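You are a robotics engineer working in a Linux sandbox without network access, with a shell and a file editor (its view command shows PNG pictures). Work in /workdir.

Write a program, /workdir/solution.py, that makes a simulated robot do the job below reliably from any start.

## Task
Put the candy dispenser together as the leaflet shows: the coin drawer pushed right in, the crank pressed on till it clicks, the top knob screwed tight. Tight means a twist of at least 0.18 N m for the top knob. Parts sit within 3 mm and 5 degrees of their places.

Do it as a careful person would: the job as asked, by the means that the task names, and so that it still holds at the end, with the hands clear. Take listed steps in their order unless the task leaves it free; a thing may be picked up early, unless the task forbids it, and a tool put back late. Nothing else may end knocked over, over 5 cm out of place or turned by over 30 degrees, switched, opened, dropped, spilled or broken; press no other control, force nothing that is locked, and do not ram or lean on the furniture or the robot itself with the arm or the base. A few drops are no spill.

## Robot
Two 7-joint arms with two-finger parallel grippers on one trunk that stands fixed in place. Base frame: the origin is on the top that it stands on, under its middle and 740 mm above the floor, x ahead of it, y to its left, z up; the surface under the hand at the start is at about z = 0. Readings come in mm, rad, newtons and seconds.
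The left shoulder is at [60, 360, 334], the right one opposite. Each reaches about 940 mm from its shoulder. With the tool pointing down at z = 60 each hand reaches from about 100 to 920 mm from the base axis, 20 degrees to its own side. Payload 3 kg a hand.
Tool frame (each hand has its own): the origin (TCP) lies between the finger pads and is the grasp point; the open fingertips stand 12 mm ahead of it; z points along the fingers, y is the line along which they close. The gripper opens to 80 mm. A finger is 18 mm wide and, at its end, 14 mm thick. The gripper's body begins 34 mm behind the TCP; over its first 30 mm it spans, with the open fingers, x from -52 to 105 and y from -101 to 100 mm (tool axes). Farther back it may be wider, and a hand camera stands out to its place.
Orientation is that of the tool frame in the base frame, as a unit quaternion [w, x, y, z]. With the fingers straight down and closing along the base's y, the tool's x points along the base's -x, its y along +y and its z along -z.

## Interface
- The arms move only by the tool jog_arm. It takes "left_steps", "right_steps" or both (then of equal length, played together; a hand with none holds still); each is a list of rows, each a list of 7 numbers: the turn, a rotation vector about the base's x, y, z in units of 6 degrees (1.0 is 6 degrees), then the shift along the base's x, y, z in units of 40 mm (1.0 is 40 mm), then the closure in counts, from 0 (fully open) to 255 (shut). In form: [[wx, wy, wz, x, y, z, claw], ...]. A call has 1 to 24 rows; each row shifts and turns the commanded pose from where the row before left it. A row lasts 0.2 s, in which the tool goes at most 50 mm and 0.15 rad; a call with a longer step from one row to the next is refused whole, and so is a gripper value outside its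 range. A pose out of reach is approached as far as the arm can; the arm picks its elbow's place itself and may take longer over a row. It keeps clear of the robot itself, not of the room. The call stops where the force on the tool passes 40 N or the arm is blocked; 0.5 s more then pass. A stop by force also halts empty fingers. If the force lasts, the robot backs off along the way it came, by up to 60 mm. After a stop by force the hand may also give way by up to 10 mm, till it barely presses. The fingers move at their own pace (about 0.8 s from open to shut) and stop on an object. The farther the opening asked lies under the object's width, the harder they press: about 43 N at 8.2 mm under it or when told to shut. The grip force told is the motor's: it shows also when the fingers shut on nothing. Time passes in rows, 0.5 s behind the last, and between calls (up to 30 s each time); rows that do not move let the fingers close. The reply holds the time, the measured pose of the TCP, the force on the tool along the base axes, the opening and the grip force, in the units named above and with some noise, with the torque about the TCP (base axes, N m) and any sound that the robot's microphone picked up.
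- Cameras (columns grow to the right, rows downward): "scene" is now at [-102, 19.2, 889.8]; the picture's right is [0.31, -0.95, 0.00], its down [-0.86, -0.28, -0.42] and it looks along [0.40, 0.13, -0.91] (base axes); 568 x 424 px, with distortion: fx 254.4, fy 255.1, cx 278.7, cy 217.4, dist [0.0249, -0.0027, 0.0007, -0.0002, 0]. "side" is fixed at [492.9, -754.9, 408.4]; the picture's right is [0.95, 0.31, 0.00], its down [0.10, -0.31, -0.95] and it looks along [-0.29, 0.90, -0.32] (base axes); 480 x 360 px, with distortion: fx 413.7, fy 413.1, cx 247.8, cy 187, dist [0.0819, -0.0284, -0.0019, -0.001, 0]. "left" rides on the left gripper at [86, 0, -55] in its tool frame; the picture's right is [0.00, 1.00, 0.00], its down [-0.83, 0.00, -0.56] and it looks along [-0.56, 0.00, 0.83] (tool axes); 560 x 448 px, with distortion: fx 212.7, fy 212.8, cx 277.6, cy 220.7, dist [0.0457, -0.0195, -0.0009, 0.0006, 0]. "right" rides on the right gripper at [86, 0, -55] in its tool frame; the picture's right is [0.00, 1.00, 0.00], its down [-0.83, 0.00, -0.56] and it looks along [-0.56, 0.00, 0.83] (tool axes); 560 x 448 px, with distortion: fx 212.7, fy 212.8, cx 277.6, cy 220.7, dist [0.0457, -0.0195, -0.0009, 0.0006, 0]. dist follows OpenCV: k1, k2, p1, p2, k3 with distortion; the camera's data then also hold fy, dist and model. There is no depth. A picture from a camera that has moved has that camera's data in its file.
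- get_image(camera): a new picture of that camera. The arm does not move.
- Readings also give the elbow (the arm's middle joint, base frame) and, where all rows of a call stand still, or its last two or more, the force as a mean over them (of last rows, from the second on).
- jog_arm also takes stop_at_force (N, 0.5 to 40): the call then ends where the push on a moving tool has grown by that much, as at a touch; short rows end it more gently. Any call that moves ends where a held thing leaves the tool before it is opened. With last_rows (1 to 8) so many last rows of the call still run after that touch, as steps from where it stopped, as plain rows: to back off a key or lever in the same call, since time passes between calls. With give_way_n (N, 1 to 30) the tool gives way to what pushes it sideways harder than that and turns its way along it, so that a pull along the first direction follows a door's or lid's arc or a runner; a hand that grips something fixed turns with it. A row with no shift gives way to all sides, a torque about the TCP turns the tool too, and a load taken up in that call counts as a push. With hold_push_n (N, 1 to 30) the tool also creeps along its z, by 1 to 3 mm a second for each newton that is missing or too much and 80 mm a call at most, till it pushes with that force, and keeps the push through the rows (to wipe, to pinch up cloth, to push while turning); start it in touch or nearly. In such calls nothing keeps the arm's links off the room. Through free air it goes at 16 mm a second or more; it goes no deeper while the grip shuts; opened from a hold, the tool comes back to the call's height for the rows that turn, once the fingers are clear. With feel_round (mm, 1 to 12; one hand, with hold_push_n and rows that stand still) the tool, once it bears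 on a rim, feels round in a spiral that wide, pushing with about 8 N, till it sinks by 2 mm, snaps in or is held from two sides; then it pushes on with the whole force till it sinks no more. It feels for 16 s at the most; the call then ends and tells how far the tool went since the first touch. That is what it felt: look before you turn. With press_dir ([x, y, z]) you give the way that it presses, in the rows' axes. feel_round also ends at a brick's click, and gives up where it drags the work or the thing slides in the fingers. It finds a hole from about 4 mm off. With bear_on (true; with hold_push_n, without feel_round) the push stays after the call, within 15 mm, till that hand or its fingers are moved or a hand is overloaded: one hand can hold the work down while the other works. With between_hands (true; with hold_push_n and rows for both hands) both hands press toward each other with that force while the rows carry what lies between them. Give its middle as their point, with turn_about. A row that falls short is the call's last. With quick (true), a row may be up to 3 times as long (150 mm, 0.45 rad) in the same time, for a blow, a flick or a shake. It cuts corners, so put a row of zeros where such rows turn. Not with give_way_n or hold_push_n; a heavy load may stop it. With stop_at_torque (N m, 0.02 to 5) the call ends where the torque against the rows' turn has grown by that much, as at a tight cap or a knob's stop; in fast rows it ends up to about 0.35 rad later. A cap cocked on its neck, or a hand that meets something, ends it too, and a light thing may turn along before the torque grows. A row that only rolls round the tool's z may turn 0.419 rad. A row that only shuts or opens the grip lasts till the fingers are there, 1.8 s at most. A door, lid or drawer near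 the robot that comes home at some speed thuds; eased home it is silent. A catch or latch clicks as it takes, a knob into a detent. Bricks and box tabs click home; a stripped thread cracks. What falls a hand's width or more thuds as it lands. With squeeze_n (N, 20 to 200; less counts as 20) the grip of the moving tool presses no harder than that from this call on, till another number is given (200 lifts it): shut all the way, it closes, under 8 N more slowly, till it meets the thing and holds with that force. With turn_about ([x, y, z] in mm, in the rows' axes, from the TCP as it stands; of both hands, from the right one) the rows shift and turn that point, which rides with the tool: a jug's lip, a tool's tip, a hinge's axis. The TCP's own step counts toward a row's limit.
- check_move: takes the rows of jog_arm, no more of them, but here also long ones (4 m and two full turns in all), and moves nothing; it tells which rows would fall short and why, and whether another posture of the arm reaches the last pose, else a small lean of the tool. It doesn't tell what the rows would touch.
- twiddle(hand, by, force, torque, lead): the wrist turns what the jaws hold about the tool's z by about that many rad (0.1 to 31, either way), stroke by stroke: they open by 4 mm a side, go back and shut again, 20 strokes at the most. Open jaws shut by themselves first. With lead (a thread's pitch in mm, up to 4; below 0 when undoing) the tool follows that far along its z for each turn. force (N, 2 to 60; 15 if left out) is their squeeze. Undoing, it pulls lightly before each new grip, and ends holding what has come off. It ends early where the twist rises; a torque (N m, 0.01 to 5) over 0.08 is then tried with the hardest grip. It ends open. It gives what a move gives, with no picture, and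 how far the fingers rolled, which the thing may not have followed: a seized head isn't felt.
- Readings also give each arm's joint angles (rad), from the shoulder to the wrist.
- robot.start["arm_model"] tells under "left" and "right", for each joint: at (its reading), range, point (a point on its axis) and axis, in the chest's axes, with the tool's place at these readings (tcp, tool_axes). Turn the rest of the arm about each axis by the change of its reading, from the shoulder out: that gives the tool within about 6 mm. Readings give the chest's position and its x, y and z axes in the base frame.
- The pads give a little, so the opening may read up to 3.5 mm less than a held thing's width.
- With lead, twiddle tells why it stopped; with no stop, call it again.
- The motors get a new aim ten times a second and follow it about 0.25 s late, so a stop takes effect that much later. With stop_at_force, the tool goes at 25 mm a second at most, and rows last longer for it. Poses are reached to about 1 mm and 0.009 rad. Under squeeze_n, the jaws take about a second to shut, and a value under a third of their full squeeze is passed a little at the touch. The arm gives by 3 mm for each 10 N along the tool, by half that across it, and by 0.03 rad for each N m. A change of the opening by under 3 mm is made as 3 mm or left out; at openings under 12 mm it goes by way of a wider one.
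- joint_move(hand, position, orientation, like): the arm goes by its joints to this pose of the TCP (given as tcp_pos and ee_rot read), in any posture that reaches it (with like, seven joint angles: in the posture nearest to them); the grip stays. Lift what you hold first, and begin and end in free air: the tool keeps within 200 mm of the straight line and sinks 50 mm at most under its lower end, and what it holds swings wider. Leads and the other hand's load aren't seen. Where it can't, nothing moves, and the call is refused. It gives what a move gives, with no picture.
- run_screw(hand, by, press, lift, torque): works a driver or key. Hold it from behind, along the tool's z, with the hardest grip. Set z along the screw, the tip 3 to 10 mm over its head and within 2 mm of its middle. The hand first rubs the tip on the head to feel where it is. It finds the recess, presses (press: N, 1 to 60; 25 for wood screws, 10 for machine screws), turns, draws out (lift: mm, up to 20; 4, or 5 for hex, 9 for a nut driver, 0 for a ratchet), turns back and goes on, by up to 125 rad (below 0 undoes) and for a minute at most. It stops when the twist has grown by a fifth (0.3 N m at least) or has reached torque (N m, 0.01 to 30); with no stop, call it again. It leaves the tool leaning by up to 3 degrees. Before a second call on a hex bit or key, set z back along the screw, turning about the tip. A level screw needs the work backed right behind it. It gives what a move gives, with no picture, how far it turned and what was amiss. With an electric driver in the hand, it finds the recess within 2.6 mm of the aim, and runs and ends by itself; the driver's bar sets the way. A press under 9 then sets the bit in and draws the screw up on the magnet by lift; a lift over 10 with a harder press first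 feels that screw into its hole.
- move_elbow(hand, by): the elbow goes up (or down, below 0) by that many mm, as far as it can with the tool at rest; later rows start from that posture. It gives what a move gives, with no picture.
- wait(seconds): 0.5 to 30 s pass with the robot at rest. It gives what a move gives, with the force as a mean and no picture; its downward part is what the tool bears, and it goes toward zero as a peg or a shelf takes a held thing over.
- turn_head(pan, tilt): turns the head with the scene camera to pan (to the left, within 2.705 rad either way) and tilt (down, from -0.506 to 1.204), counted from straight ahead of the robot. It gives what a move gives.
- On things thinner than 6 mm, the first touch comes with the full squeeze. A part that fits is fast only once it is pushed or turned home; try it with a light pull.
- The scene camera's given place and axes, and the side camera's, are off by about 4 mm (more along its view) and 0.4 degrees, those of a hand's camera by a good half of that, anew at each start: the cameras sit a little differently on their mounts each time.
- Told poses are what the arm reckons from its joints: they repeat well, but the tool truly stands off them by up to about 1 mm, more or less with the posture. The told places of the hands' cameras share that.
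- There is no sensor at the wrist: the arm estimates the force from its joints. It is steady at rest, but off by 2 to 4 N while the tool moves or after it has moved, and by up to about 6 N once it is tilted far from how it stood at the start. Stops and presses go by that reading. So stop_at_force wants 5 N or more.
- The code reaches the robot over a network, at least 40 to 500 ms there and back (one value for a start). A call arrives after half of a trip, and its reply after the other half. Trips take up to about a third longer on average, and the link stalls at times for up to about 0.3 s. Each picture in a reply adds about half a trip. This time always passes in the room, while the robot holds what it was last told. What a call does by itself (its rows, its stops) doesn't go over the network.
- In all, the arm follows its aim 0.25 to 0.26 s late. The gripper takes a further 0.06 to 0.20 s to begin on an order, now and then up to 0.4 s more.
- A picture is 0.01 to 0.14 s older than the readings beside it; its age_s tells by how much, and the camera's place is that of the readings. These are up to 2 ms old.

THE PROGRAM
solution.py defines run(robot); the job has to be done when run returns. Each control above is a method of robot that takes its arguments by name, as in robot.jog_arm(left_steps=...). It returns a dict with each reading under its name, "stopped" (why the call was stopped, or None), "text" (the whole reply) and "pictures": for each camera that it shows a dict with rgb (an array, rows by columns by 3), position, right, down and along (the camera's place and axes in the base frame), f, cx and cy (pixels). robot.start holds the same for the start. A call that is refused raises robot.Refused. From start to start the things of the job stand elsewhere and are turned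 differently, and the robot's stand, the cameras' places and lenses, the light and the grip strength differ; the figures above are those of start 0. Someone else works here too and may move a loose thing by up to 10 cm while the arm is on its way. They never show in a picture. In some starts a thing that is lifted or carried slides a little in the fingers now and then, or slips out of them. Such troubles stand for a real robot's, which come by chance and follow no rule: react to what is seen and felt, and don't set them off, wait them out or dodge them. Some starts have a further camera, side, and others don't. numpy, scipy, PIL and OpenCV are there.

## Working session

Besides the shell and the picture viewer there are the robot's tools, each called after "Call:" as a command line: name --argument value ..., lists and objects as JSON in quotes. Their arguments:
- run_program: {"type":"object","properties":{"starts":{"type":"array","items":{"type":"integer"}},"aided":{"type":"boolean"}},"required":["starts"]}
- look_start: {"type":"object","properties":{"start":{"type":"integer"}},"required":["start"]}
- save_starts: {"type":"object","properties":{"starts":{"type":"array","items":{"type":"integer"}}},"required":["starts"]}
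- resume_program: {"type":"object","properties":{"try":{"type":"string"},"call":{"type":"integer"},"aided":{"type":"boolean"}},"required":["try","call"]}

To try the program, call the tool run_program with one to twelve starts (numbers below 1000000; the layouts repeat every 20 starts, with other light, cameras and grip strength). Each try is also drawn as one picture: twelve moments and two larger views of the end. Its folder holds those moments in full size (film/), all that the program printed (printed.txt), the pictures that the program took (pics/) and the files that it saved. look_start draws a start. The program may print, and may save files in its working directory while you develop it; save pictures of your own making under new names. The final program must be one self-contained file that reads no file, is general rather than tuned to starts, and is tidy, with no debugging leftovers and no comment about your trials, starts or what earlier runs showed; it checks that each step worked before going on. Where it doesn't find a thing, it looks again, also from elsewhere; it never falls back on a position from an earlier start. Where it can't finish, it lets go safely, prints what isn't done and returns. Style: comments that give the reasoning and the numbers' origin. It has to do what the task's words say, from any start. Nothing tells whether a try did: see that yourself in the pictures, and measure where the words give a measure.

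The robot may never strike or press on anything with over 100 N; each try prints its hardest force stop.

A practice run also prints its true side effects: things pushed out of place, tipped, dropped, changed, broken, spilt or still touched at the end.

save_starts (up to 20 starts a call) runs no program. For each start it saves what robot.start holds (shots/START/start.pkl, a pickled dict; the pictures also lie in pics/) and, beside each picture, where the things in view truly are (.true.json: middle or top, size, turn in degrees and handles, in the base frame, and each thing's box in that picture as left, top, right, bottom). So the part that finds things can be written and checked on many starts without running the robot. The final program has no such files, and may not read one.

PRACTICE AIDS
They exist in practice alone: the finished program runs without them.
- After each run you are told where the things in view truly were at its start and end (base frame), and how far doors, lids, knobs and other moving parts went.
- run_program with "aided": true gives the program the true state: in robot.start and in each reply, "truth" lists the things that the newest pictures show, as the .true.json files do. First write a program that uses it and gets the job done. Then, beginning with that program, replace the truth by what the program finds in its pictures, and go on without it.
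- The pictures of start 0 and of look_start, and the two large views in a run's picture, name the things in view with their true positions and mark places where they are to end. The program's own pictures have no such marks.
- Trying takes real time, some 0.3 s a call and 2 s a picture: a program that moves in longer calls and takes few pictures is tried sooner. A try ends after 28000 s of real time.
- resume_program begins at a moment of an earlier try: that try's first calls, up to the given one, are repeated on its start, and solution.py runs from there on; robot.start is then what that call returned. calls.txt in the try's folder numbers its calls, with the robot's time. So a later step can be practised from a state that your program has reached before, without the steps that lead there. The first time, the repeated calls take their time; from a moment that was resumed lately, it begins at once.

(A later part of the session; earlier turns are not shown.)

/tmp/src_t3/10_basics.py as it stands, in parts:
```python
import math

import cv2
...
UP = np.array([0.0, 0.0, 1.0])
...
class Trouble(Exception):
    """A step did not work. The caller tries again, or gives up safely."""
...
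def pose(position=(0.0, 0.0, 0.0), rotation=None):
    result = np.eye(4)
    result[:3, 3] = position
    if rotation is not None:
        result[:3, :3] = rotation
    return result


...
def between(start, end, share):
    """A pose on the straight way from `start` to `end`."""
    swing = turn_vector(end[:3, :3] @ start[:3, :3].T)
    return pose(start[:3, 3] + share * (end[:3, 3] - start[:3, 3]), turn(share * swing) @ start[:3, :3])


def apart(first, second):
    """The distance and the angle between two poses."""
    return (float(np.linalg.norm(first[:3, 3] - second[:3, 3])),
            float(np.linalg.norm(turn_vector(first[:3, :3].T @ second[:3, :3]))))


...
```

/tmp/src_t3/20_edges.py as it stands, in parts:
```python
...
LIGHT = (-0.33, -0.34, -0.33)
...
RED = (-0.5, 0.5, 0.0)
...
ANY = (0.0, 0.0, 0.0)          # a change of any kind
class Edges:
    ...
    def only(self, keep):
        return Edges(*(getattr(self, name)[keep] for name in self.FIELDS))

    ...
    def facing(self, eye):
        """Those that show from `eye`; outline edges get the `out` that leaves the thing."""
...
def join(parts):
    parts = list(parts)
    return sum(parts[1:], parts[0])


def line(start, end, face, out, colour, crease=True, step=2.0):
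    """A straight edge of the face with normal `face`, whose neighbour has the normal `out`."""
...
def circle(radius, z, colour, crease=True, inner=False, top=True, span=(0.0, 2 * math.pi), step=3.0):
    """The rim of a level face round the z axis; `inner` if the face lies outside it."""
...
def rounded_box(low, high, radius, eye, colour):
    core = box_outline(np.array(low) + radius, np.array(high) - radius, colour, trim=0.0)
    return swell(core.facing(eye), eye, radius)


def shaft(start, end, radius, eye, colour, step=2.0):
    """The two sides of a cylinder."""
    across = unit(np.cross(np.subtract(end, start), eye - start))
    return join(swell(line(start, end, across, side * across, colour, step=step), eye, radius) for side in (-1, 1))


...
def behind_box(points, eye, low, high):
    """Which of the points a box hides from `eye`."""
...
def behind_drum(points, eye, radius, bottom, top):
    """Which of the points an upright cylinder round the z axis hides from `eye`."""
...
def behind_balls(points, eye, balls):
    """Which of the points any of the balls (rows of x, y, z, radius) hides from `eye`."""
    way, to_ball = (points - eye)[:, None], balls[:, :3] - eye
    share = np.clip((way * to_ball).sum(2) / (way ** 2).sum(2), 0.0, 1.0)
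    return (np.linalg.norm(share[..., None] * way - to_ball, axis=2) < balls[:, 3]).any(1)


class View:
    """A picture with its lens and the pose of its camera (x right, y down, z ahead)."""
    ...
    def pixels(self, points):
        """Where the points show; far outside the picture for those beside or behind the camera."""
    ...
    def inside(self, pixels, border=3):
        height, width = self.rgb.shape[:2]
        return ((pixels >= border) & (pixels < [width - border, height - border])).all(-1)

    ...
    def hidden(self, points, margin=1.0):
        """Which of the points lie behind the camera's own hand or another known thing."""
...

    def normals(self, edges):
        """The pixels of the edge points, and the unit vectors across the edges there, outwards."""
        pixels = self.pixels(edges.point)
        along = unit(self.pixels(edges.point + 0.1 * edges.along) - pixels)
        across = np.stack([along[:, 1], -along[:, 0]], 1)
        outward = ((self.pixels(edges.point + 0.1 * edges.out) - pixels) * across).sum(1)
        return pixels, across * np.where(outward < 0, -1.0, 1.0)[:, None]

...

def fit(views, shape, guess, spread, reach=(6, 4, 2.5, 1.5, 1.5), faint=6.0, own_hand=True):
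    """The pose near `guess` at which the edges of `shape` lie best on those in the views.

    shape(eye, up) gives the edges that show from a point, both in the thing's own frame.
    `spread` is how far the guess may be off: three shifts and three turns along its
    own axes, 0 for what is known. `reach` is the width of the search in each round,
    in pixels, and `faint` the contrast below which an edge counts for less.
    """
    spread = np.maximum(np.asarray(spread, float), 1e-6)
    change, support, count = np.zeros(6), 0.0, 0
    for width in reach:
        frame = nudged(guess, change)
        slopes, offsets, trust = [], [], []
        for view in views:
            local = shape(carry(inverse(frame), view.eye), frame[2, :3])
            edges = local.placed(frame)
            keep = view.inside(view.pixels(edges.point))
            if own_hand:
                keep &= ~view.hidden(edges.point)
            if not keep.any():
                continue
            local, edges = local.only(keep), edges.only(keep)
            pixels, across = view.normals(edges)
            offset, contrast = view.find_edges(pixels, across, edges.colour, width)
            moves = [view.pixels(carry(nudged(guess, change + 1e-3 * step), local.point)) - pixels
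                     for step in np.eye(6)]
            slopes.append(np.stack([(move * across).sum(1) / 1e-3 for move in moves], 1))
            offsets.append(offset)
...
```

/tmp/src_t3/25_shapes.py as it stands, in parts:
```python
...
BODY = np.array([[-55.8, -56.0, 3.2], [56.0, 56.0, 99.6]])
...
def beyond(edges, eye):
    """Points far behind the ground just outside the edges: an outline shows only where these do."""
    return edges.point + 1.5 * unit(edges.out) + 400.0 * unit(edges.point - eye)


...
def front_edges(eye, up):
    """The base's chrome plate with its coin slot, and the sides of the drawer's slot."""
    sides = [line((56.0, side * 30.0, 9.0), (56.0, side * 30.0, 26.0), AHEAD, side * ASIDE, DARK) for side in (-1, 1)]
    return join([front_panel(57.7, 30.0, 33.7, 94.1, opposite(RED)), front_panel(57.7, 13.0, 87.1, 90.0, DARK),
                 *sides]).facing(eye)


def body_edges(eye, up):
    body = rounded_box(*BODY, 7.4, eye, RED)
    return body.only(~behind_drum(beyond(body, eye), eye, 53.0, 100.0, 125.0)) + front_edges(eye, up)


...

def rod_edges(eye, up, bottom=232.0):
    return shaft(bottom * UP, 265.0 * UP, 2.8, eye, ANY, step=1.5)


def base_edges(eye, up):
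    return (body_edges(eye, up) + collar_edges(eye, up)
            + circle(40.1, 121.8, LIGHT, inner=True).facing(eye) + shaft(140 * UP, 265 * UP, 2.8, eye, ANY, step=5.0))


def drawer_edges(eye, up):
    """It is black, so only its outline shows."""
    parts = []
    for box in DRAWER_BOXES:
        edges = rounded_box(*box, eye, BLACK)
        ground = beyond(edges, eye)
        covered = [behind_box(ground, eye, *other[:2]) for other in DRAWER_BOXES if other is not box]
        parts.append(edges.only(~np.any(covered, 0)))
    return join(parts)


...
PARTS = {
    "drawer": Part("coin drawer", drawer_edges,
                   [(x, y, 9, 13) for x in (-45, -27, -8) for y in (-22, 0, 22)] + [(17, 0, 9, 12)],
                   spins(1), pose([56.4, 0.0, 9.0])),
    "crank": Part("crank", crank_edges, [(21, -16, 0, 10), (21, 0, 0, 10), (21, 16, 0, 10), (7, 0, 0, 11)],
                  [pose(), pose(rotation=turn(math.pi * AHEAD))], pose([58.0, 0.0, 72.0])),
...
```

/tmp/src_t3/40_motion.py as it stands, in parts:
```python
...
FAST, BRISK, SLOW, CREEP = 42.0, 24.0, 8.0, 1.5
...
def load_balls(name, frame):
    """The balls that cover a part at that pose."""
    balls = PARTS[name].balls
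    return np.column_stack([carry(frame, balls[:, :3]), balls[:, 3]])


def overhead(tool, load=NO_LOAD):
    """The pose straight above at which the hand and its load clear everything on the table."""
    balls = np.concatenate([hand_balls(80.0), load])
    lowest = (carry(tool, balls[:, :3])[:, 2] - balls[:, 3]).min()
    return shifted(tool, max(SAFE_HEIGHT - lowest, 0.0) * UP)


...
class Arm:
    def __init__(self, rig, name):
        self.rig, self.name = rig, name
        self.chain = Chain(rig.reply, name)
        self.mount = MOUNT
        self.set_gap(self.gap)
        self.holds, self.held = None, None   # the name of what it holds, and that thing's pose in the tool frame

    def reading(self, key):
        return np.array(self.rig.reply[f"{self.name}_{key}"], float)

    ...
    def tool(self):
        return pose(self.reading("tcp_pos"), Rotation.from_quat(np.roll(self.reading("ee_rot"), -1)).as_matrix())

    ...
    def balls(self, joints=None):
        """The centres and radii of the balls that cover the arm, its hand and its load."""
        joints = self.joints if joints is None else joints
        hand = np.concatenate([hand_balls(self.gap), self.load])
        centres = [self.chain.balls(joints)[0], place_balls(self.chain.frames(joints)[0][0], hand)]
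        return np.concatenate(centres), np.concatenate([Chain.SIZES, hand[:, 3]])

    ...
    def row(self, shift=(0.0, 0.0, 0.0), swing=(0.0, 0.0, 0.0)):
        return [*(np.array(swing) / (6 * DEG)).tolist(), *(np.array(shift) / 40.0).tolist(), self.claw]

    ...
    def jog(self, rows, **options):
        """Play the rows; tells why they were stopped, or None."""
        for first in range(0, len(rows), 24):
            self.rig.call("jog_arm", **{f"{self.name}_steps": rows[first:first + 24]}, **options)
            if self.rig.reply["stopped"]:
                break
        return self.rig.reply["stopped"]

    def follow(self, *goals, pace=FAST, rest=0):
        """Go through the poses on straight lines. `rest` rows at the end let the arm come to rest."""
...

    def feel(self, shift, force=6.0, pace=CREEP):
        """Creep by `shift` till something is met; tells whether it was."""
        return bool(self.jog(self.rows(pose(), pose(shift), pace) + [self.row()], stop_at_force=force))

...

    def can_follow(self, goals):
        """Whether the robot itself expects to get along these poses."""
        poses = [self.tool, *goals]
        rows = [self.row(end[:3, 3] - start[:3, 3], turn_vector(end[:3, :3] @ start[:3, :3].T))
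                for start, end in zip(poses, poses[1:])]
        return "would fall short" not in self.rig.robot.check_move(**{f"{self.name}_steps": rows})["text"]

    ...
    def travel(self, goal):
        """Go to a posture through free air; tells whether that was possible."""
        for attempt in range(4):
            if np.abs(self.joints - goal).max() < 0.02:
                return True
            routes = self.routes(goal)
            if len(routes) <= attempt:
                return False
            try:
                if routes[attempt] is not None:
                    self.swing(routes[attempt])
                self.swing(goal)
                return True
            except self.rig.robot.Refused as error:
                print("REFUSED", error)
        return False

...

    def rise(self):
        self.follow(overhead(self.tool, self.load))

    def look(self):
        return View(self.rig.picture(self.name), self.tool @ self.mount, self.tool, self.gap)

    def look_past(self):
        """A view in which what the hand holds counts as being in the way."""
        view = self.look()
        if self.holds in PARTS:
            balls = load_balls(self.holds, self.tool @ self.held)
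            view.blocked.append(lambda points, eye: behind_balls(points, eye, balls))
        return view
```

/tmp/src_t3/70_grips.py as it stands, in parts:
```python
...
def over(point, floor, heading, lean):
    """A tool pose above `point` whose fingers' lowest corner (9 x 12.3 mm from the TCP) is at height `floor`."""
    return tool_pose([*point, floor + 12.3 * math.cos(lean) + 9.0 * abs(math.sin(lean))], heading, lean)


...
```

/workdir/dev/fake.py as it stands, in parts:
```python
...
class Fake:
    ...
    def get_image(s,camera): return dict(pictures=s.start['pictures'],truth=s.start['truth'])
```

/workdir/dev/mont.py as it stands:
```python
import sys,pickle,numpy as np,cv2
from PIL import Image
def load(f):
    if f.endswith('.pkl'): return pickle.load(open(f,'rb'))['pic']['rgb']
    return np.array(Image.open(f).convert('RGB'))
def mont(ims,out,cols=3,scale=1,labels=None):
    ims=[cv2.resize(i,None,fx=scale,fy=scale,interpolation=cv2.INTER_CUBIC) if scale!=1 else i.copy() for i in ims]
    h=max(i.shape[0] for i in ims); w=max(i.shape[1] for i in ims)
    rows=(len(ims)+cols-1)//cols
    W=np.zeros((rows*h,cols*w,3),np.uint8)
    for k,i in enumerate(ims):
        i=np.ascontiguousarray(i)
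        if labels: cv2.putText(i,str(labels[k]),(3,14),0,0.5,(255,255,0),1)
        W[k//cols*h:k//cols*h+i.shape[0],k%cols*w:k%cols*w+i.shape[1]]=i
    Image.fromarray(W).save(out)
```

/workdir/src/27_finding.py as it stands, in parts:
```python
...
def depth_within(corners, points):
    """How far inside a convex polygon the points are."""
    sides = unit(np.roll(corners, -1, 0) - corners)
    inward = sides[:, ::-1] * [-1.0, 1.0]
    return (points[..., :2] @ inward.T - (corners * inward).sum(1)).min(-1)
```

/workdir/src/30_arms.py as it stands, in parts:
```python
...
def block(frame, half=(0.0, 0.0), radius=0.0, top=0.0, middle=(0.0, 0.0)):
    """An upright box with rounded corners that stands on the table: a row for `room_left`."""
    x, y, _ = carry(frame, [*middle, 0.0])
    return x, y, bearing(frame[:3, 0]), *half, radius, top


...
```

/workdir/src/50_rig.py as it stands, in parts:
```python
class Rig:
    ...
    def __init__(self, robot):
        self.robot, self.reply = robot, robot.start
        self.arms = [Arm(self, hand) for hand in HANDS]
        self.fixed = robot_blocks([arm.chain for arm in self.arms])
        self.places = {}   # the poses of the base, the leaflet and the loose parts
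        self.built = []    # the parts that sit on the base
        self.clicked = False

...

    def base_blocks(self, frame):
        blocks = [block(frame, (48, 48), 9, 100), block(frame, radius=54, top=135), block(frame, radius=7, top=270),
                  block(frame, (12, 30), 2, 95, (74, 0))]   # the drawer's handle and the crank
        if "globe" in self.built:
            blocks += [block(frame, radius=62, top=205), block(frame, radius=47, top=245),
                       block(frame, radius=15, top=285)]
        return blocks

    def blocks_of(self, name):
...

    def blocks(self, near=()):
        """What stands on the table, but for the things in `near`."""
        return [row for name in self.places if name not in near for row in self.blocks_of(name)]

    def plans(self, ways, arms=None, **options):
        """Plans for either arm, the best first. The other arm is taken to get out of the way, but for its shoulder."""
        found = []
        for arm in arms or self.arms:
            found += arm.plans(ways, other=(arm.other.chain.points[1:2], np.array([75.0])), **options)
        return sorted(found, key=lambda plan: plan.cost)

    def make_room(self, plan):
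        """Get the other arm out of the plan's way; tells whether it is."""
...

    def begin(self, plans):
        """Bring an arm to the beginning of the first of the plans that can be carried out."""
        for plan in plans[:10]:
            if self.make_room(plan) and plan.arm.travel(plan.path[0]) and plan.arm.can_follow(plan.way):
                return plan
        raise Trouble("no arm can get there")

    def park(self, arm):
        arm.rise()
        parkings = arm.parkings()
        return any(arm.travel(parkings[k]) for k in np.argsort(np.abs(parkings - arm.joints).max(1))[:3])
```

```bash
cd /workdir && cat dev/e10.py dev/e11.py; cat runs/021_start16/printed.txt | head -60; cat runs/023_start6/printed.txt | cut -c1-260 | head -70
```

```text
def run(robot):
    g=Rig(robot)
    for a in g.arms: a.follow(shifted(a.tool,[0,0,130]))
    print(g.left.parkings())
    for a in g.arms: g.park(a)
    g.picture('scene'); print(g.T.keys())
    def shots(n,specs,z,arms,tag=None):
        f=g.frame(n)
        for i,(h,lean,dist) in enumerate(specs):
            ways=[]; DH=[0,15,-15,30,-30]
            for dh in DH:
                t=look_pose(arms[0],f[:3,3]+z*UP,dist,bearing(f[:3,0])+(h+dh)*DEG,lean*DEG); ways.append([overhead(t),t])
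            try: p=g.begin(g.plans(ways,arms,extra=np.abs(DH)/15))
            except Trouble: print('skip',n,i); continue
            p.arm.follow(*p.way,rest=3); print(n,i,p.arm.name,p.index,round(p.cost,2),p.arm.joints-p.path[-1])
            save(f'{tag or n}_{i}',p.arm.look()); p.arm.follow(p.way[0])
    f=g.frame('base'); rod=carry(f,[0,3,250]); new=pose([340,-150,0],spin(-10*DEG)); move=new@inverse(f)
    ways=[]
    for h in range(0,360,30):
        t=tool_pose(rod,h*DEG); ways.append([overhead(t),t,shifted(t,45*UP),shifted(move@t,45*UP),move@t,overhead(move@t)])
    p=g.begin(g.plans(ways,near=('base',),gap=40)); a=p.arm; print(a.name,p.index,p.cost)
    a.grip(40); a.follow(p.way[0],p.way[1],pace=BRISK,rest=2); a.grip(0); print(g.reply['text']); a.follow(p.way[2],pace=SLOW); print(a.force,a.gap); g.picture(a.name); print(g.T['base']); g.call('wait',seconds=3); g.picture(a.name); print(g.T['base'])
    a.follow(p.way[3],pace=15); a.follow(shifted(p.way[4],4*UP),pace=SLOW); a.feel(-8*UP,force=10); print(a.tool[:3,3],a.force)
    a.grip(80); a.follow(p.way[5]); g.picture('scene'); g.picture(a.name); print(g.T['base'])
    if isinstance(robot,globals().get('Fake',int)): robot.T['candy dispenser base'].update(centre=[340,-150,134],yaw=-10)
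    shots('base',[(-90,-30,190),(-55,-25,200),(-125,-25,200),(-20,-20,210),(-160,-20,210),(90,-10,240),(-90,-45,190),(-70,0,230),(-110,25,330)],60,g.arms)
    shots('base',[(0,-30,150),(120,-30,150),(240,-20,150),(0,10,150)],255,g.arms,'rod')
    shots('base',[(-90,-10,170),(90,0,190),(180,0,190)],120,g.arms,'collar')
    shots('wheel',[(0,20,140),(0,-15,150),(120,-15,150),(240,-15,150)],10,g.arms)
    shots('drawer',[(0,15,150),(-90,-10,150),(0,-15,150),(90,-10,150),(180,-15,150),(-45,-25,150),(45,-25,150),(135,-25,150),(-135,-25,150)],10,g.arms)
def run(robot):
    g=resume(robot,16,['wheel','guard','gasket','globe','ring','dome']); a=g.arms[0]
    for tq in (0.07,0.12,0.18,0.25,0.32,0.4,0.5,0.65,0.8):
        g.call('twiddle',hand=a.name,by=4,force=40,torque=tq,lead=1.0); r=g.reply; g.take(r)
        print(tq,r['fingers rolled'],r['strokes'],r['left_moment'],[(g.T[k]['yaw'],g.T[k]['foot_top_z'][0]) for k in ('knob','base','dome','globe')],a.tool[:3,3])
    a.holds=None; a.set_gap(a.gap); a.follow(shifted(a.tool,60*UP),pace=SLOW)
   > stopped: the twist at the wrist rose to the torque asked for
0.07 0.593 3 [0.17, 0.15, -0.02] [(5.0, 259.0), (-22.0, 0.0), (-118.0, 231.0), (-99.0, 126.0)] [409.5  65.7 280.1]
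   > stopped: the twist at the wrist rose to the torque asked for
0.12 0.192 2 [0.08, 0.04, -0.03] [(-20.0, 259.0), (-22.0, 0.0), (-118.0, 231.0), (-99.0, 126.0)] [409.4  65.9 279.9]
   > stopped: the twist at the wrist rose to the torque asked for
0.18 0.192 2 [-0.04, 0.22, -0.12] [(-34.0, 259.0), (-22.0, 0.0), (-118.0, 231.0), (-99.0, 126.0)] [409.5  66.  279.8]
   > stopped: the twist at the wrist rose to the torque asked for
0.25 0.0 2 [-0.22, 0.05, -0.14] [(-34.0, 259.0), (-22.0, 0.0), (-118.0, 231.0), (-99.0, 126.0)] [409.5  66.  279.7]
   > stopped: the twist at the wrist rose to the torque asked for
0.32 0.017 2 [0.05, 0.27, -0.17] [(-44.0, 259.0), (-22.0, 0.0), (-118.0, 231.0), (-99.0, 126.0)] [409.6  66.  279.7]
   > stopped: the twist at the wrist rose to the torque asked for
0.4 0.017 2 [0.1, 0.2, -0.2] [(-47.0, 259.0), (-22.0, 0.0), (-118.0, 231.0), (-99.0, 126.0)] [409.8  66.  280. ]
   > stopped: the twist at the wrist rose to the torque asked for
0.5 0.611 2 [0.16, 0.11, -0.06] [(-48.0, 259.0), (-22.0, 0.0), (-118.0, 231.0), (-99.0, 126.0)] [409.7  65.7 280.6]
0.65 3.997 2 [0.04, 0.06, -0.15] [(-178.0, 259.0), (-147.0, 0.0), (117.0, 231.0), (136.0, 126.0)] [410.5  67.6 282.2]
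0.8 3.997 3 [-0.2, 0.35, -0.06] [(117.0, 259.0), (149.0, 0.0), (53.0, 231.0), (72.0, 126.0)] [409.2  67.8 283.2]
mount 0.8987216542705242
mount 0.6943965104673329
['base', 'crank', 'dome', 'drawer', 'gasket', 'globe', 'guard', 'knob', 'leaflet', 'ring', 'wheel']
    [v001] take drawer left lean 45 [193.51 460.6    0.  ] (1.5659524472023685, 0.009879881517693524) 0.67 170
  gap 16.0 [ 0.6 -0.1 -1.2] 35.5
    [v002]  in hand drawer [0.1  0.09 0.78] [-0.64 -0.59 -0.25] 0.86 136 16.0
REFUSED it found no way there; nothing moved
REFUSED it found no way there; nothing moved
REFUSED it found no way there; nothing moved
    [v003]  base [330.14   1.37   0.5 ] -89.2633608018322 0.69 218
    [v004]  doorstep [-0.24  0.33  0.  ] 0.4692483606029925
   doorstep F [ 0.9  0.1 -2.1] base [329.95   1.     0.  ] -89.0  drawer [108.02   0.17  11.  ] [ 0. 22.] own [123.22   0.14   1.67]
    [v005]  base [330.15   1.43   0.64] -89.2130319820549 0.76 192
   before F [ 0.1 -0.7 -3. ] base [329.95   1.     0.  ] -89.0  drawer [102.02   0.27  21.  ] [ 9. 32.] own [116.41  -0.17   9.37]
   in False F [ 0.  -0.8 -3.8] base [329.95   1.     0.  ] -89.0  drawer [91.   -0.54 21.  ] [10. 32.] own [105.11  -0.11   9.57]
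   deep False F [ 1.3 -1.5 -1.7] base [329.95   1.     0.  ] -89.0  drawer [64.01 -0.06 20.  ] [ 9. 31.] own [79.07  0.16  9.  ]
   > stopped in row 16 (left hand): the force on the tool changed by as much as was asked; the commanded pose now lies on the row's line, as far along as the tool got
   pushed True 98.04644030704165 F [ 0.4 -0.8 -1.9] base [329.95   1.     0.  ] -89.0  drawer [50.01  0.18 20.  ] [ 9. 31.] own [107.04   0.18  27.8 ]
    [v006]  base [330.14   1.48   0.55] -89.16762452532134 0.6 216
    [v007] take crank left lean -14 [ 221.09 -229.1    11.7 ] (0.8918078815725287, 0.0031923221413745614) 0.72 61
  gap 15.4 [ 1.2 -0.3 -1. ] 35.1
    [v008]  in hand crank [ 0.55 -0.3  -0.76] [-0.03  0.41 -0.36] 0.37 61 15.4
    [v009] take crank right lean 51 [558.31 151.64  11.7 ] (2.541184578655298, 0.02698650761567593) 0.5 60
  gap 45.4 [ 2.7 -0.3  2.6] 33.8
    [v010]  in hand crank [ 0.53 -0.5   0.09] [-0.    0.08  0.36] 0.38 56 45.4
    [v011]  base [330.05   1.89   0.19] -89.15830847250649 0.57 339
 holder left lean -25 0.29865131026637654
    [v012]  rod [-2.97  0.08  0.  ] 0.7441727595057642
   gripped 6.1 [ 4.  -2.1 -2.3] [327.8   1.  245.7] F [ 0.3 -3.6 -0.7] base [329.   1.   0.] -90.0  drawer [50.  0. 20.] [ 9. 31.] crank [122.   3.  72.] [63. 81.] own [107.66   0.31  71.72]
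clock: 194.2
left_tcp_pos: [328.9, 0.8, 245.8]
left_ee_rot: [0.155, 0.688, 0.692, -0.153]
left_wrist_force: [-0.1, 2.0, 23.7]
left_mean force: [0.28, 1.79, 21.78]
left_still pressing with: 25
left_moment: [-0.18, 0.17, 0.08]
left_finger_gap: 6.1
left_grip_force: 34.9
left_joint angles: [-0.086, -0.463, 0.995, 2.648, 1.14, 0.712, -1.527]
left_elbow: [-34.8, 282.0, 637.1]
right_tcp_pos: [332.2, -125.1, 79.9]
right_ee_rot: [-0.242, 0.66, 0.67, 0.24]
right_wrist_force: [0.3, -3.6, -0.8]
right_mean force: [0.29, -3.61, -0.74]
right_moment: [0.25, 0.13, 0.16]
right_finger_gap: 45.4
right_grip_force:
   pressed 6.1 [-0.1  2.  23.7] [328.9   0.8 245.8] F [ 0.3 -3.6 -0.8] base [329.   1.   0.] -90.0  drawer [50.  0. 20.] [ 9. 31.] crank [122.   3.  72.] [63. 81.] own [107.66   0.31  71.82]
    [v013]  base [329.13   1.38   0.13] -89.79434140033597 0.56 340
    [v014]  in hand crank [0.34 0.91 0.61] [-0.11 -0.42  0.11] 0.6 56 45.4
   before F [ 0.3 -4.1 -2.4] base [329.   1.   0.] -90.0  drawer [50.  0. 20.] [ 9. 31.] crank [89.  0. 72.] [63. 81.] own [74.12 -0.46 72.23]
   > stopped in row 19 (right hand): the force on the tool changed by as much as was asked; the commanded pose now lies on the row's line, as far along as the tool got
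   on True False F [ 1.  -6.   0.2] base [329.   1.   0.] -90.0  drawer [50.  0. 20.] [ 9. 31.] crank [74.  1. 72.] [63. 81.] own [59.32 -0.03 72.24]
   > stopped in row 10 (right hand): the force on the tool changed by as much as was asked; the commanded pose now lies on the row's line, as far along as the tool got
   push 14.0 True False [ 0.1 -1.1 26.1] F [ 0.8 -4.2 -0.1] base [329.   1.   0.] -90.0  drawer [50.  0. 20.] [ 9. 31.] crank [74.  1. 72.] [63. 81.] own [59.39  0.01 71.97]
   > heard: snap
   > stopped in row 16 (right hand): the force on the tool changed by as much as was asked; the commanded pose now lies on the row's line, as far along as the tool got
   push 22.0 True False [ 0.  -0.5 19.7] F [-2.3 -3.5 -3.4] base [329.   1.   0.] -90.0  drawer [50.  0. 20.] [ 9. 31.] crank [73.  0. 72.] [63. 81.] own [58.21 -0.14 71.82]
   push 30.0 False False [-1.5  4.5 24.6] F [ -1.8 -24.2   1.1] base [329.95   3.     0.  ] -89.0  drawer [49.99 -0.82 20.  ] [ 9. 31.] crank [72.99 -1.22 72.  ] [63. 81.] own [54.06  0.87 71.62]
    [v015]   let go [-3.4  5.6 18.6] [327.7   2.8 231.7] F [-0.4 -1.6 -1.1] base [330.   5.   0.] -90.0  drawer [51.  0. 20.] [ 9. 31.] crank [72.  0. 72.] [63. 81.] own [98.78  0.12 80.5 ]
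   end F [-1.  -3.  -1.2] base [330.   5.   0.] -90.0  drawer [51.  0. 20.] [ 9. 31.] crank [72.  0. 72.] [63. 81.] own [ 99.88  -0.49 331.5 ]
```

```bash
cd /workdir && mkdir -p old && cp -r src old/src_ctx4 && python3 - <<'E'
s=open('src/25_shapes.py').read()
old=s[s.index("def body_edges"):s.index("def drawer_edges")]
new='''def rod_edges(eye, up, bottom=232.0):
    return shaft(bottom * UP, 265.0 * UP, 2.8, eye, ANY, step=1.5)


def square_edges(eye, up):
    """What is the same on all four sides of the base: its body, its collar and the rod."""
    body = rounded_box(*BODY, 7.4, eye, RED)
    collar = circle(52.9, 124.8, RED, crease=False).facing(eye) + shaft(103 * UP, 123 * UP, 52.9, eye, RED)
    return join([body.only(~behind_drum(beyond(body, eye), eye, 53.0, 100.0, 125.0)),
                 collar.only(~behind_box(beyond(collar, eye), eye, *BODY)),
                 circle(40.1, 121.8, LIGHT, inner=True).facing(eye), shaft(140 * UP, 265 * UP, 2.8, eye, ANY, step=5.0)])


def base_edges(eye, up):
    return square_edges(eye, up) + front_edges(eye, up)


'''
s=s.replace(old,new)
open('src/25_shapes.py','w').write(s)

s=open('src/40_motion.py').read()
s=s.replace('''        self.holds, self.held = None, None   # the name of what it holds, and that thing's pose in the tool frame
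''','''        self.holds, self.held = None, None   # the name of what it holds, and that thing's pose in the tool frame
        self.width = 0.0                     # the opening with which it was taken
        self.way_back = []                   # poses that lead back to free air, should a step fail
''')
old=s[s.index("    def feel(self"):s.index("    def can_follow")]
new='''    def feel(self, shift, force, pace):
        """Creep by `shift` till something is met; tells whether it was."""
        return bool(self.jog(self.rows(pose(), pose(shift), pace) + [self.row()], stop_at_force=force))

    def creep(self, goal, force=6.0, pace=CREEP):
        """Creep to a pose; gives how far short of it something was met, or 0.

        The force reading wavers by 4 N, so a touch counts only once it comes twice at the same place.
        """
        short = math.inf
        for _ in range(5):
            if not self.feel(goal[:3, 3] - self.tool[:3, 3], force, pace):
                return 0.0
            before, short = short, apart(self.tool, goal)[0]
            if before - short < 1.0:
                break
        return short

    def set_gap(self, gap):
        """The opening to take on during the next move."""
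        self.claw = float(np.clip(255.0 * (1 - gap / 80.0), 0.0, 255.0))

    def grip(self, gap):
        self.set_gap(gap)
        self.jog([self.row()])

    def seize(self, name, width):
        """Shut the jaws on a thing of that width; tells whether they did. The pads give by up to 3.5 mm."""
        self.grip(0.0)
        if max(width - 5.0, 1.5) < self.gap < width + 3.0:
            self.holds, self.width = name, self.gap
        return self.holds == name

    def release(self):
        self.holds = None
        self.grip(self.gap + 18.0)

    def back_off(self):
        """Follow the way back to free air, slowly on its first stretch."""
        if self.way_back:
            self.follow(between(self.tool, self.way_back[0], min(20.0 / (apart(self.tool, self.way_back[0])[0] + 1e-9), 1.0)),
                        pace=SLOW)
            self.follow(self.way_back[0], pace=BRISK)
        way, self.way_back = self.way_back[1:], []
        self.follow(*way, overhead(way[-1] if way else self.tool, self.load))

'''
s=s.replace(old,new)
s=s.replace('''            except self.rig.robot.Refused as error:
                print("REFUSED", error)
''','''            except self.rig.robot.Refused:
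                log("refused", self.name)  #DBG
                continue   # the robot's own check is stricter in places: take another route
''')
old=s[s.index("    def rise(self)"):s.index("    def look_past")]
new='''    def look(self):
        view = View(self.rig.picture(self.name), self.tool @ self.mount, self.tool, self.gap)
        other = np.column_stack(self.other.balls())
        view.blocked.append(lambda points, eye: behind_balls(points, eye, other))
        return view

'''
s=s.replace(old,new)
s=s[:s.index("    def look_past")].rstrip()+"\n"
open('src/40_motion.py','w').write(s)

s=open('src/20_edges.py').read()
s=s.replace('''    def normals(self, edges):''','''    def past(self, balls):
        """The same view, with these balls in the way as well."""
        view = copy.copy(self)
        view.blocked = self.blocked + [lambda points, eye: behind_balls(points, eye, balls)]
        return view

    def normals(self, edges):''')
s=s.replace('''    way, to_ball = (points - eye)[:, None], balls[:, :3] - eye
    share = np.clip((way * to_ball).sum(2) / (way ** 2).sum(2), 0.0, 1.0)
    return (np.linalg.norm(share[..., None] * way - to_ball, axis=2) < balls[:, 3]).any(1)
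''','''    way, to_ball = points - eye, balls[:, :3] - eye
    along, square = way @ to_ball.T, (way ** 2).sum(1)[:, None]
    share = np.clip(along / square, 0.0, 1.0)
    return (share * (share * square - 2 * along) + (to_ball ** 2).sum(1) < balls[:, 3] ** 2).any(1)
''')
s=s.replace(''', faint=6.0, own_hand=True):''',''', faint=6.0):''').replace('''            keep = view.inside(view.pixels(edges.point))
            if own_hand:
                keep &= ~view.hidden(edges.point)
''','''            keep = view.inside(view.pixels(edges.point)) & ~view.hidden(edges.point)
''')
open('src/20_edges.py','w').write(s)
s=open('src/40_motion.py').read()
old=s[s.index("    def look(self)"):]
s=s.replace(old,'''    def look(self):
        view = View(self.rig.picture(self.name), self.tool @ self.mount, self.tool, self.gap)
        return view.past(np.column_stack(self.other.balls()))

    def past_load(self, view):
        """The view with what the hand holds counted as being in the way."""
        return view.past(load_balls(self.holds, view.tool @ self.held)) if self.holds in PARTS else view
''')
open('src/40_motion.py','w').write(s)
s=open('src/10_basics.py').read()
s=s.replace("import math\n","import copy\nimport math\n")
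open('src/10_basics.py','w').write(s)

s=open('src/50_rig.py').read()
old=s[s.index("        self.places = {}"):s.index("    def base_blocks")]
new='''        self.table = None   # the corners of its top
        self.places = {}    # the poses of the base, the leaflet and the loose parts
        self.built = []     # the parts that have been put on the base
        self.sounds = ""
        self.setbacks = 0   # in the present step
        self.random = np.random.default_rng(0)

    def call(self, name, **arguments):
        self.reply = getattr(self.robot, name)(**arguments)
        self.sounds += " ".join(line for line in self.reply["text"].splitlines() if line.startswith("heard"))
        for arm in self.arms:
            if arm.holds and arm.gap < arm.width / 2:
                lost, arm.holds = arm.holds, None
                raise Slipped(lost, arm.tool)

    def picture(self, camera):
        return self.robot.get_image(camera=camera)["pictures"][camera]

    def on_table(self, points, margin):
        return depth_within(self.table, points) > margin

'''
s=s.replace(old,new)
old=s[s.index("    def blocks(self, near"):s.index("    def plans(self")]
new='''    def blocks(self, near=()):
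        """What stands on the table, but for the things in `near`. Till the tall ones are found, they may be anywhere."""
        rows = [row for name in self.places if name not in near for row in self.blocks_of(name)]
        if "base" not in self.places or "leaflet" not in self.places:
            rows.append(block(pose([430.0, 0.0, 0.0]), (290, 750), 0, 270))
        return rows

'''
s=s.replace(old,new)
old=s[s.index("    def begin(self"):]
new='''    def begin(self, plans):
        """Bring an arm to the beginning of the best of the plans that can be carried out.

        After a setback the choice is shaken up, so that the same thing is not tried over and over.
        """
        for plan in sorted(plans, key=lambda plan: plan.cost + 0.7 * self.setbacks * self.random.random())[:10]:
            if self.make_room(plan) and plan.arm.travel(plan.path[0]) and plan.arm.can_follow(plan.way):
                return plan
        raise Trouble("no arm can get there")

    def park(self, arm):
        parkings = arm.parkings()
        return any(arm.travel(parkings[k]) for k in np.argsort(np.abs(parkings - arm.joints).max(1))[:3])
'''
s=s.replace(old,new)
open('src/50_rig.py','w').write(s)
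E
grep -n "left the tool" -r runs/*/printed.txt runs/*/calls.txt | head; grep -rn "left the tool" runs/*/*.txt -B3 -A25 | cut -c1-200 | head -60
```

```text
runs/015_start4/printed.txt:13:   > stopped in row 5 (left hand): the held thing left the tool; the commanded pose is now the measured one
runs/018_start16/printed.txt:45:   > stopped in row 4 (left hand): the held thing left the tool; the commanded pose is now the measured one
runs/015_start4/printed.txt-10-dict_keys(['base', 'wheel', 'guard', 'gasket', 'globe', 'ring', 'dome', 'drawer', 'crank', 'knob', 'leaflet'])
runs/015_start4/printed.txt-11-left 4 0.1341400790526956
runs/015_start4/printed.txt-12-[  1.9   2.3 -15.1]
runs/015_start4/printed.txt:13:   > stopped in row 5 (left hand): the held thing left the tool; the commanded pose is now the measured one
runs/015_start4/printed.txt-14-Traceback (most recent call last):
runs/015_start4/printed.txt-15-  File "<frozen runpy>", line 203, in _run_module_as_main
runs/015_start4/printed.txt-16-  File "<frozen runpy>", line 88, in _run_code
runs/015_start4/printed.txt-18-    got = runpy.run_path("solution.py")["run"](Robot())
runs/015_start4/printed.txt-19-  File "solution.py", line 877, in run
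runs/015_start4/printed.txt-20-    a.follow(p.way[3],pace=15); a.follow(shifted(p.way[4],4*UP),pace=SLOW); a.feel(-8*UP,force=10); print(a.tool[:3,3],a.force)
runs/015_start4/printed.txt-21-    ~~~~~~~~^^^^^^^^^^^^^^^^^^
runs/015_start4/printed.txt-22-  File "solution.py", line 697, in follow
runs/015_start4/printed.txt-23-    raise Trouble(f"the {self.name} hand did not get where it was sent")
runs/015_start4/printed.txt-24-<run_path>.Trouble: the left hand did not get where it was sent
--
runs/018_start16/printed.txt-42-    [v020]    [v021]  base [410.45  65.38   0.08] -112.69538286504446 0.38 940
runs/018_start16/printed.txt-43-  rod [-0.69  0.2  -0.  ] 0.75 20
runs/018_start16/printed.txt-44-  in hand knob [ 1.07 -0.64  0.34] [ 0.32  0.26 -0.  ] 0.26 71 25.5
runs/018_start16/printed.txt:45:   > stopped in row 4 (left hand): the held thing left the tool; the commanded pose is now the measured one
runs/018_start16/printed.txt-46-Traceback (most recent call last):
runs/018_start16/printed.txt-47-  File "<frozen runpy>", line 203, in _run_module_as_main
runs/018_start16/printed.txt-48-  File "<frozen runpy>", line 88, in _run_code
runs/018_start16/printed.txt-50-    got = runpy.run_path("solution.py")["run"](Robot())
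runs/018_start16/printed.txt-51-  File "solution.py", line 1568, in run
runs/018_start16/printed.txt-52-    a=pick_up(g,name); stack(g,a)
runs/018_start16/printed.txt-53-                       ~~~~~^^^^^
runs/018_start16/printed.txt-54-  File "solution.py", line 1486, in stack
runs/018_start16/printed.txt-55-    arm.settle(tool_at(ROD_TOP + 4.0))
runs/018_start16/printed.txt-56-    ~~~~~~~~~~^^^^^^^^^^^^^^^^^^^^^^^^
runs/018_start16/printed.txt-57-  File "solution.py", line 948, in settle
runs/018_start16/printed.txt-58-    self.follow(goal, pace=pace, rest=2)
runs/018_start16/printed.txt-59-    ~~~~~~~~~~~^^^^^^^^^^^^^^^^^^^^^^^^^
runs/018_start16/printed.txt-60-  File "solution.py", line 943, in follow
runs/018_start16/printed.txt-61-    raise Trouble(f"the {self.name} hand did not get where it was sent")
runs/018_start16/printed.txt-62-<run_path>.Trouble: the left hand did not get where it was sent
```

```bash
cd /workdir && ls runs/018_start16 runs/018_start16/film runs/018_start16/pics | head -80; tail -12 runs/018_start16/calls.txt | cut -c1-250; tail -8 runs/015_start4/calls.txt | cut -c1-250
```

```text
runs/018_start16:
calls.txt
film
film.png
pics
printed.txt
solution.py
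v001_.pkl
v002_globe.pkl
v003_globe.pkl
v004_globe.pkl
v005_globe.pkl
v006_.pkl
v007_.pkl
v008_ring.pkl
v009_ring.pkl
v010_ring.pkl
v011_ring.pkl
v012_.pkl
v013_.pkl
v014_dome.pkl
v015_dome.pkl
v016_dome.pkl
v017_.pkl
v018_.pkl
v019_knob.pkl
v020_knob.pkl
v021_knob.pkl

runs/018_start16/film:
00_0s.png
01_27s.png
02_45s.png
03_70s.png
04_95s.png
05_122s.png
06_148s.png
07_186s.png
08_228s.png
09_287s.png
10_336s.png
11_400s.png

runs/018_start16/pics:
140_scene.json
140_scene.png
144_right.json
144_right.png
151_right.json
151_right.png
158_right.json
158_right.png
160_right.json
160_right.png
163_right.json
163_right.png
172_right.json
172_right.png
181_left.json
181_left.png
188_left.json
188_left.png
195_left.json
195_left.png
197_left.json
197_left.png
200_left.json
200_left.png
207_left.json
207_left.png
212_left.json
212_left.png
219_left.json
219_left.png
226_left.json
226_left.png
228_left.json
228_left.png
239_left.json
239_left.png
213 383.1 s jog_arm
214 383.6 s get_image
215 386.3 s jog_arm
216 389.0 s joint_move
217 389.4 s check_move
218 391.3 s jog_arm
219 393.0 s jog_arm
220 393.4 s get_image
221 395.9 s jog_arm
222 396.4 s get_image
223 398.1 s jog_arm
224 399.8 s jog_arm
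9 13.2 s joint_move
10 15.6 s joint_move
11 15.7 s check_move
12 17.7 s jog_arm
13 19.9 s jog_arm
14 21.3 s jog_arm
15 23.1 s jog_arm
16 24.5 s jog_arm
```

```bash
cd /workdir && python3 - <<'E'
import sys; sys.path.insert(0,'dev')
from mont import *
mont([load('runs/018_start16/film/11_400s.png'),load('runs/018_start16/pics/228_left.png')[::-1,::-1]],'/tmp/a.png',cols=2)
E
```

```text
(no output)
```

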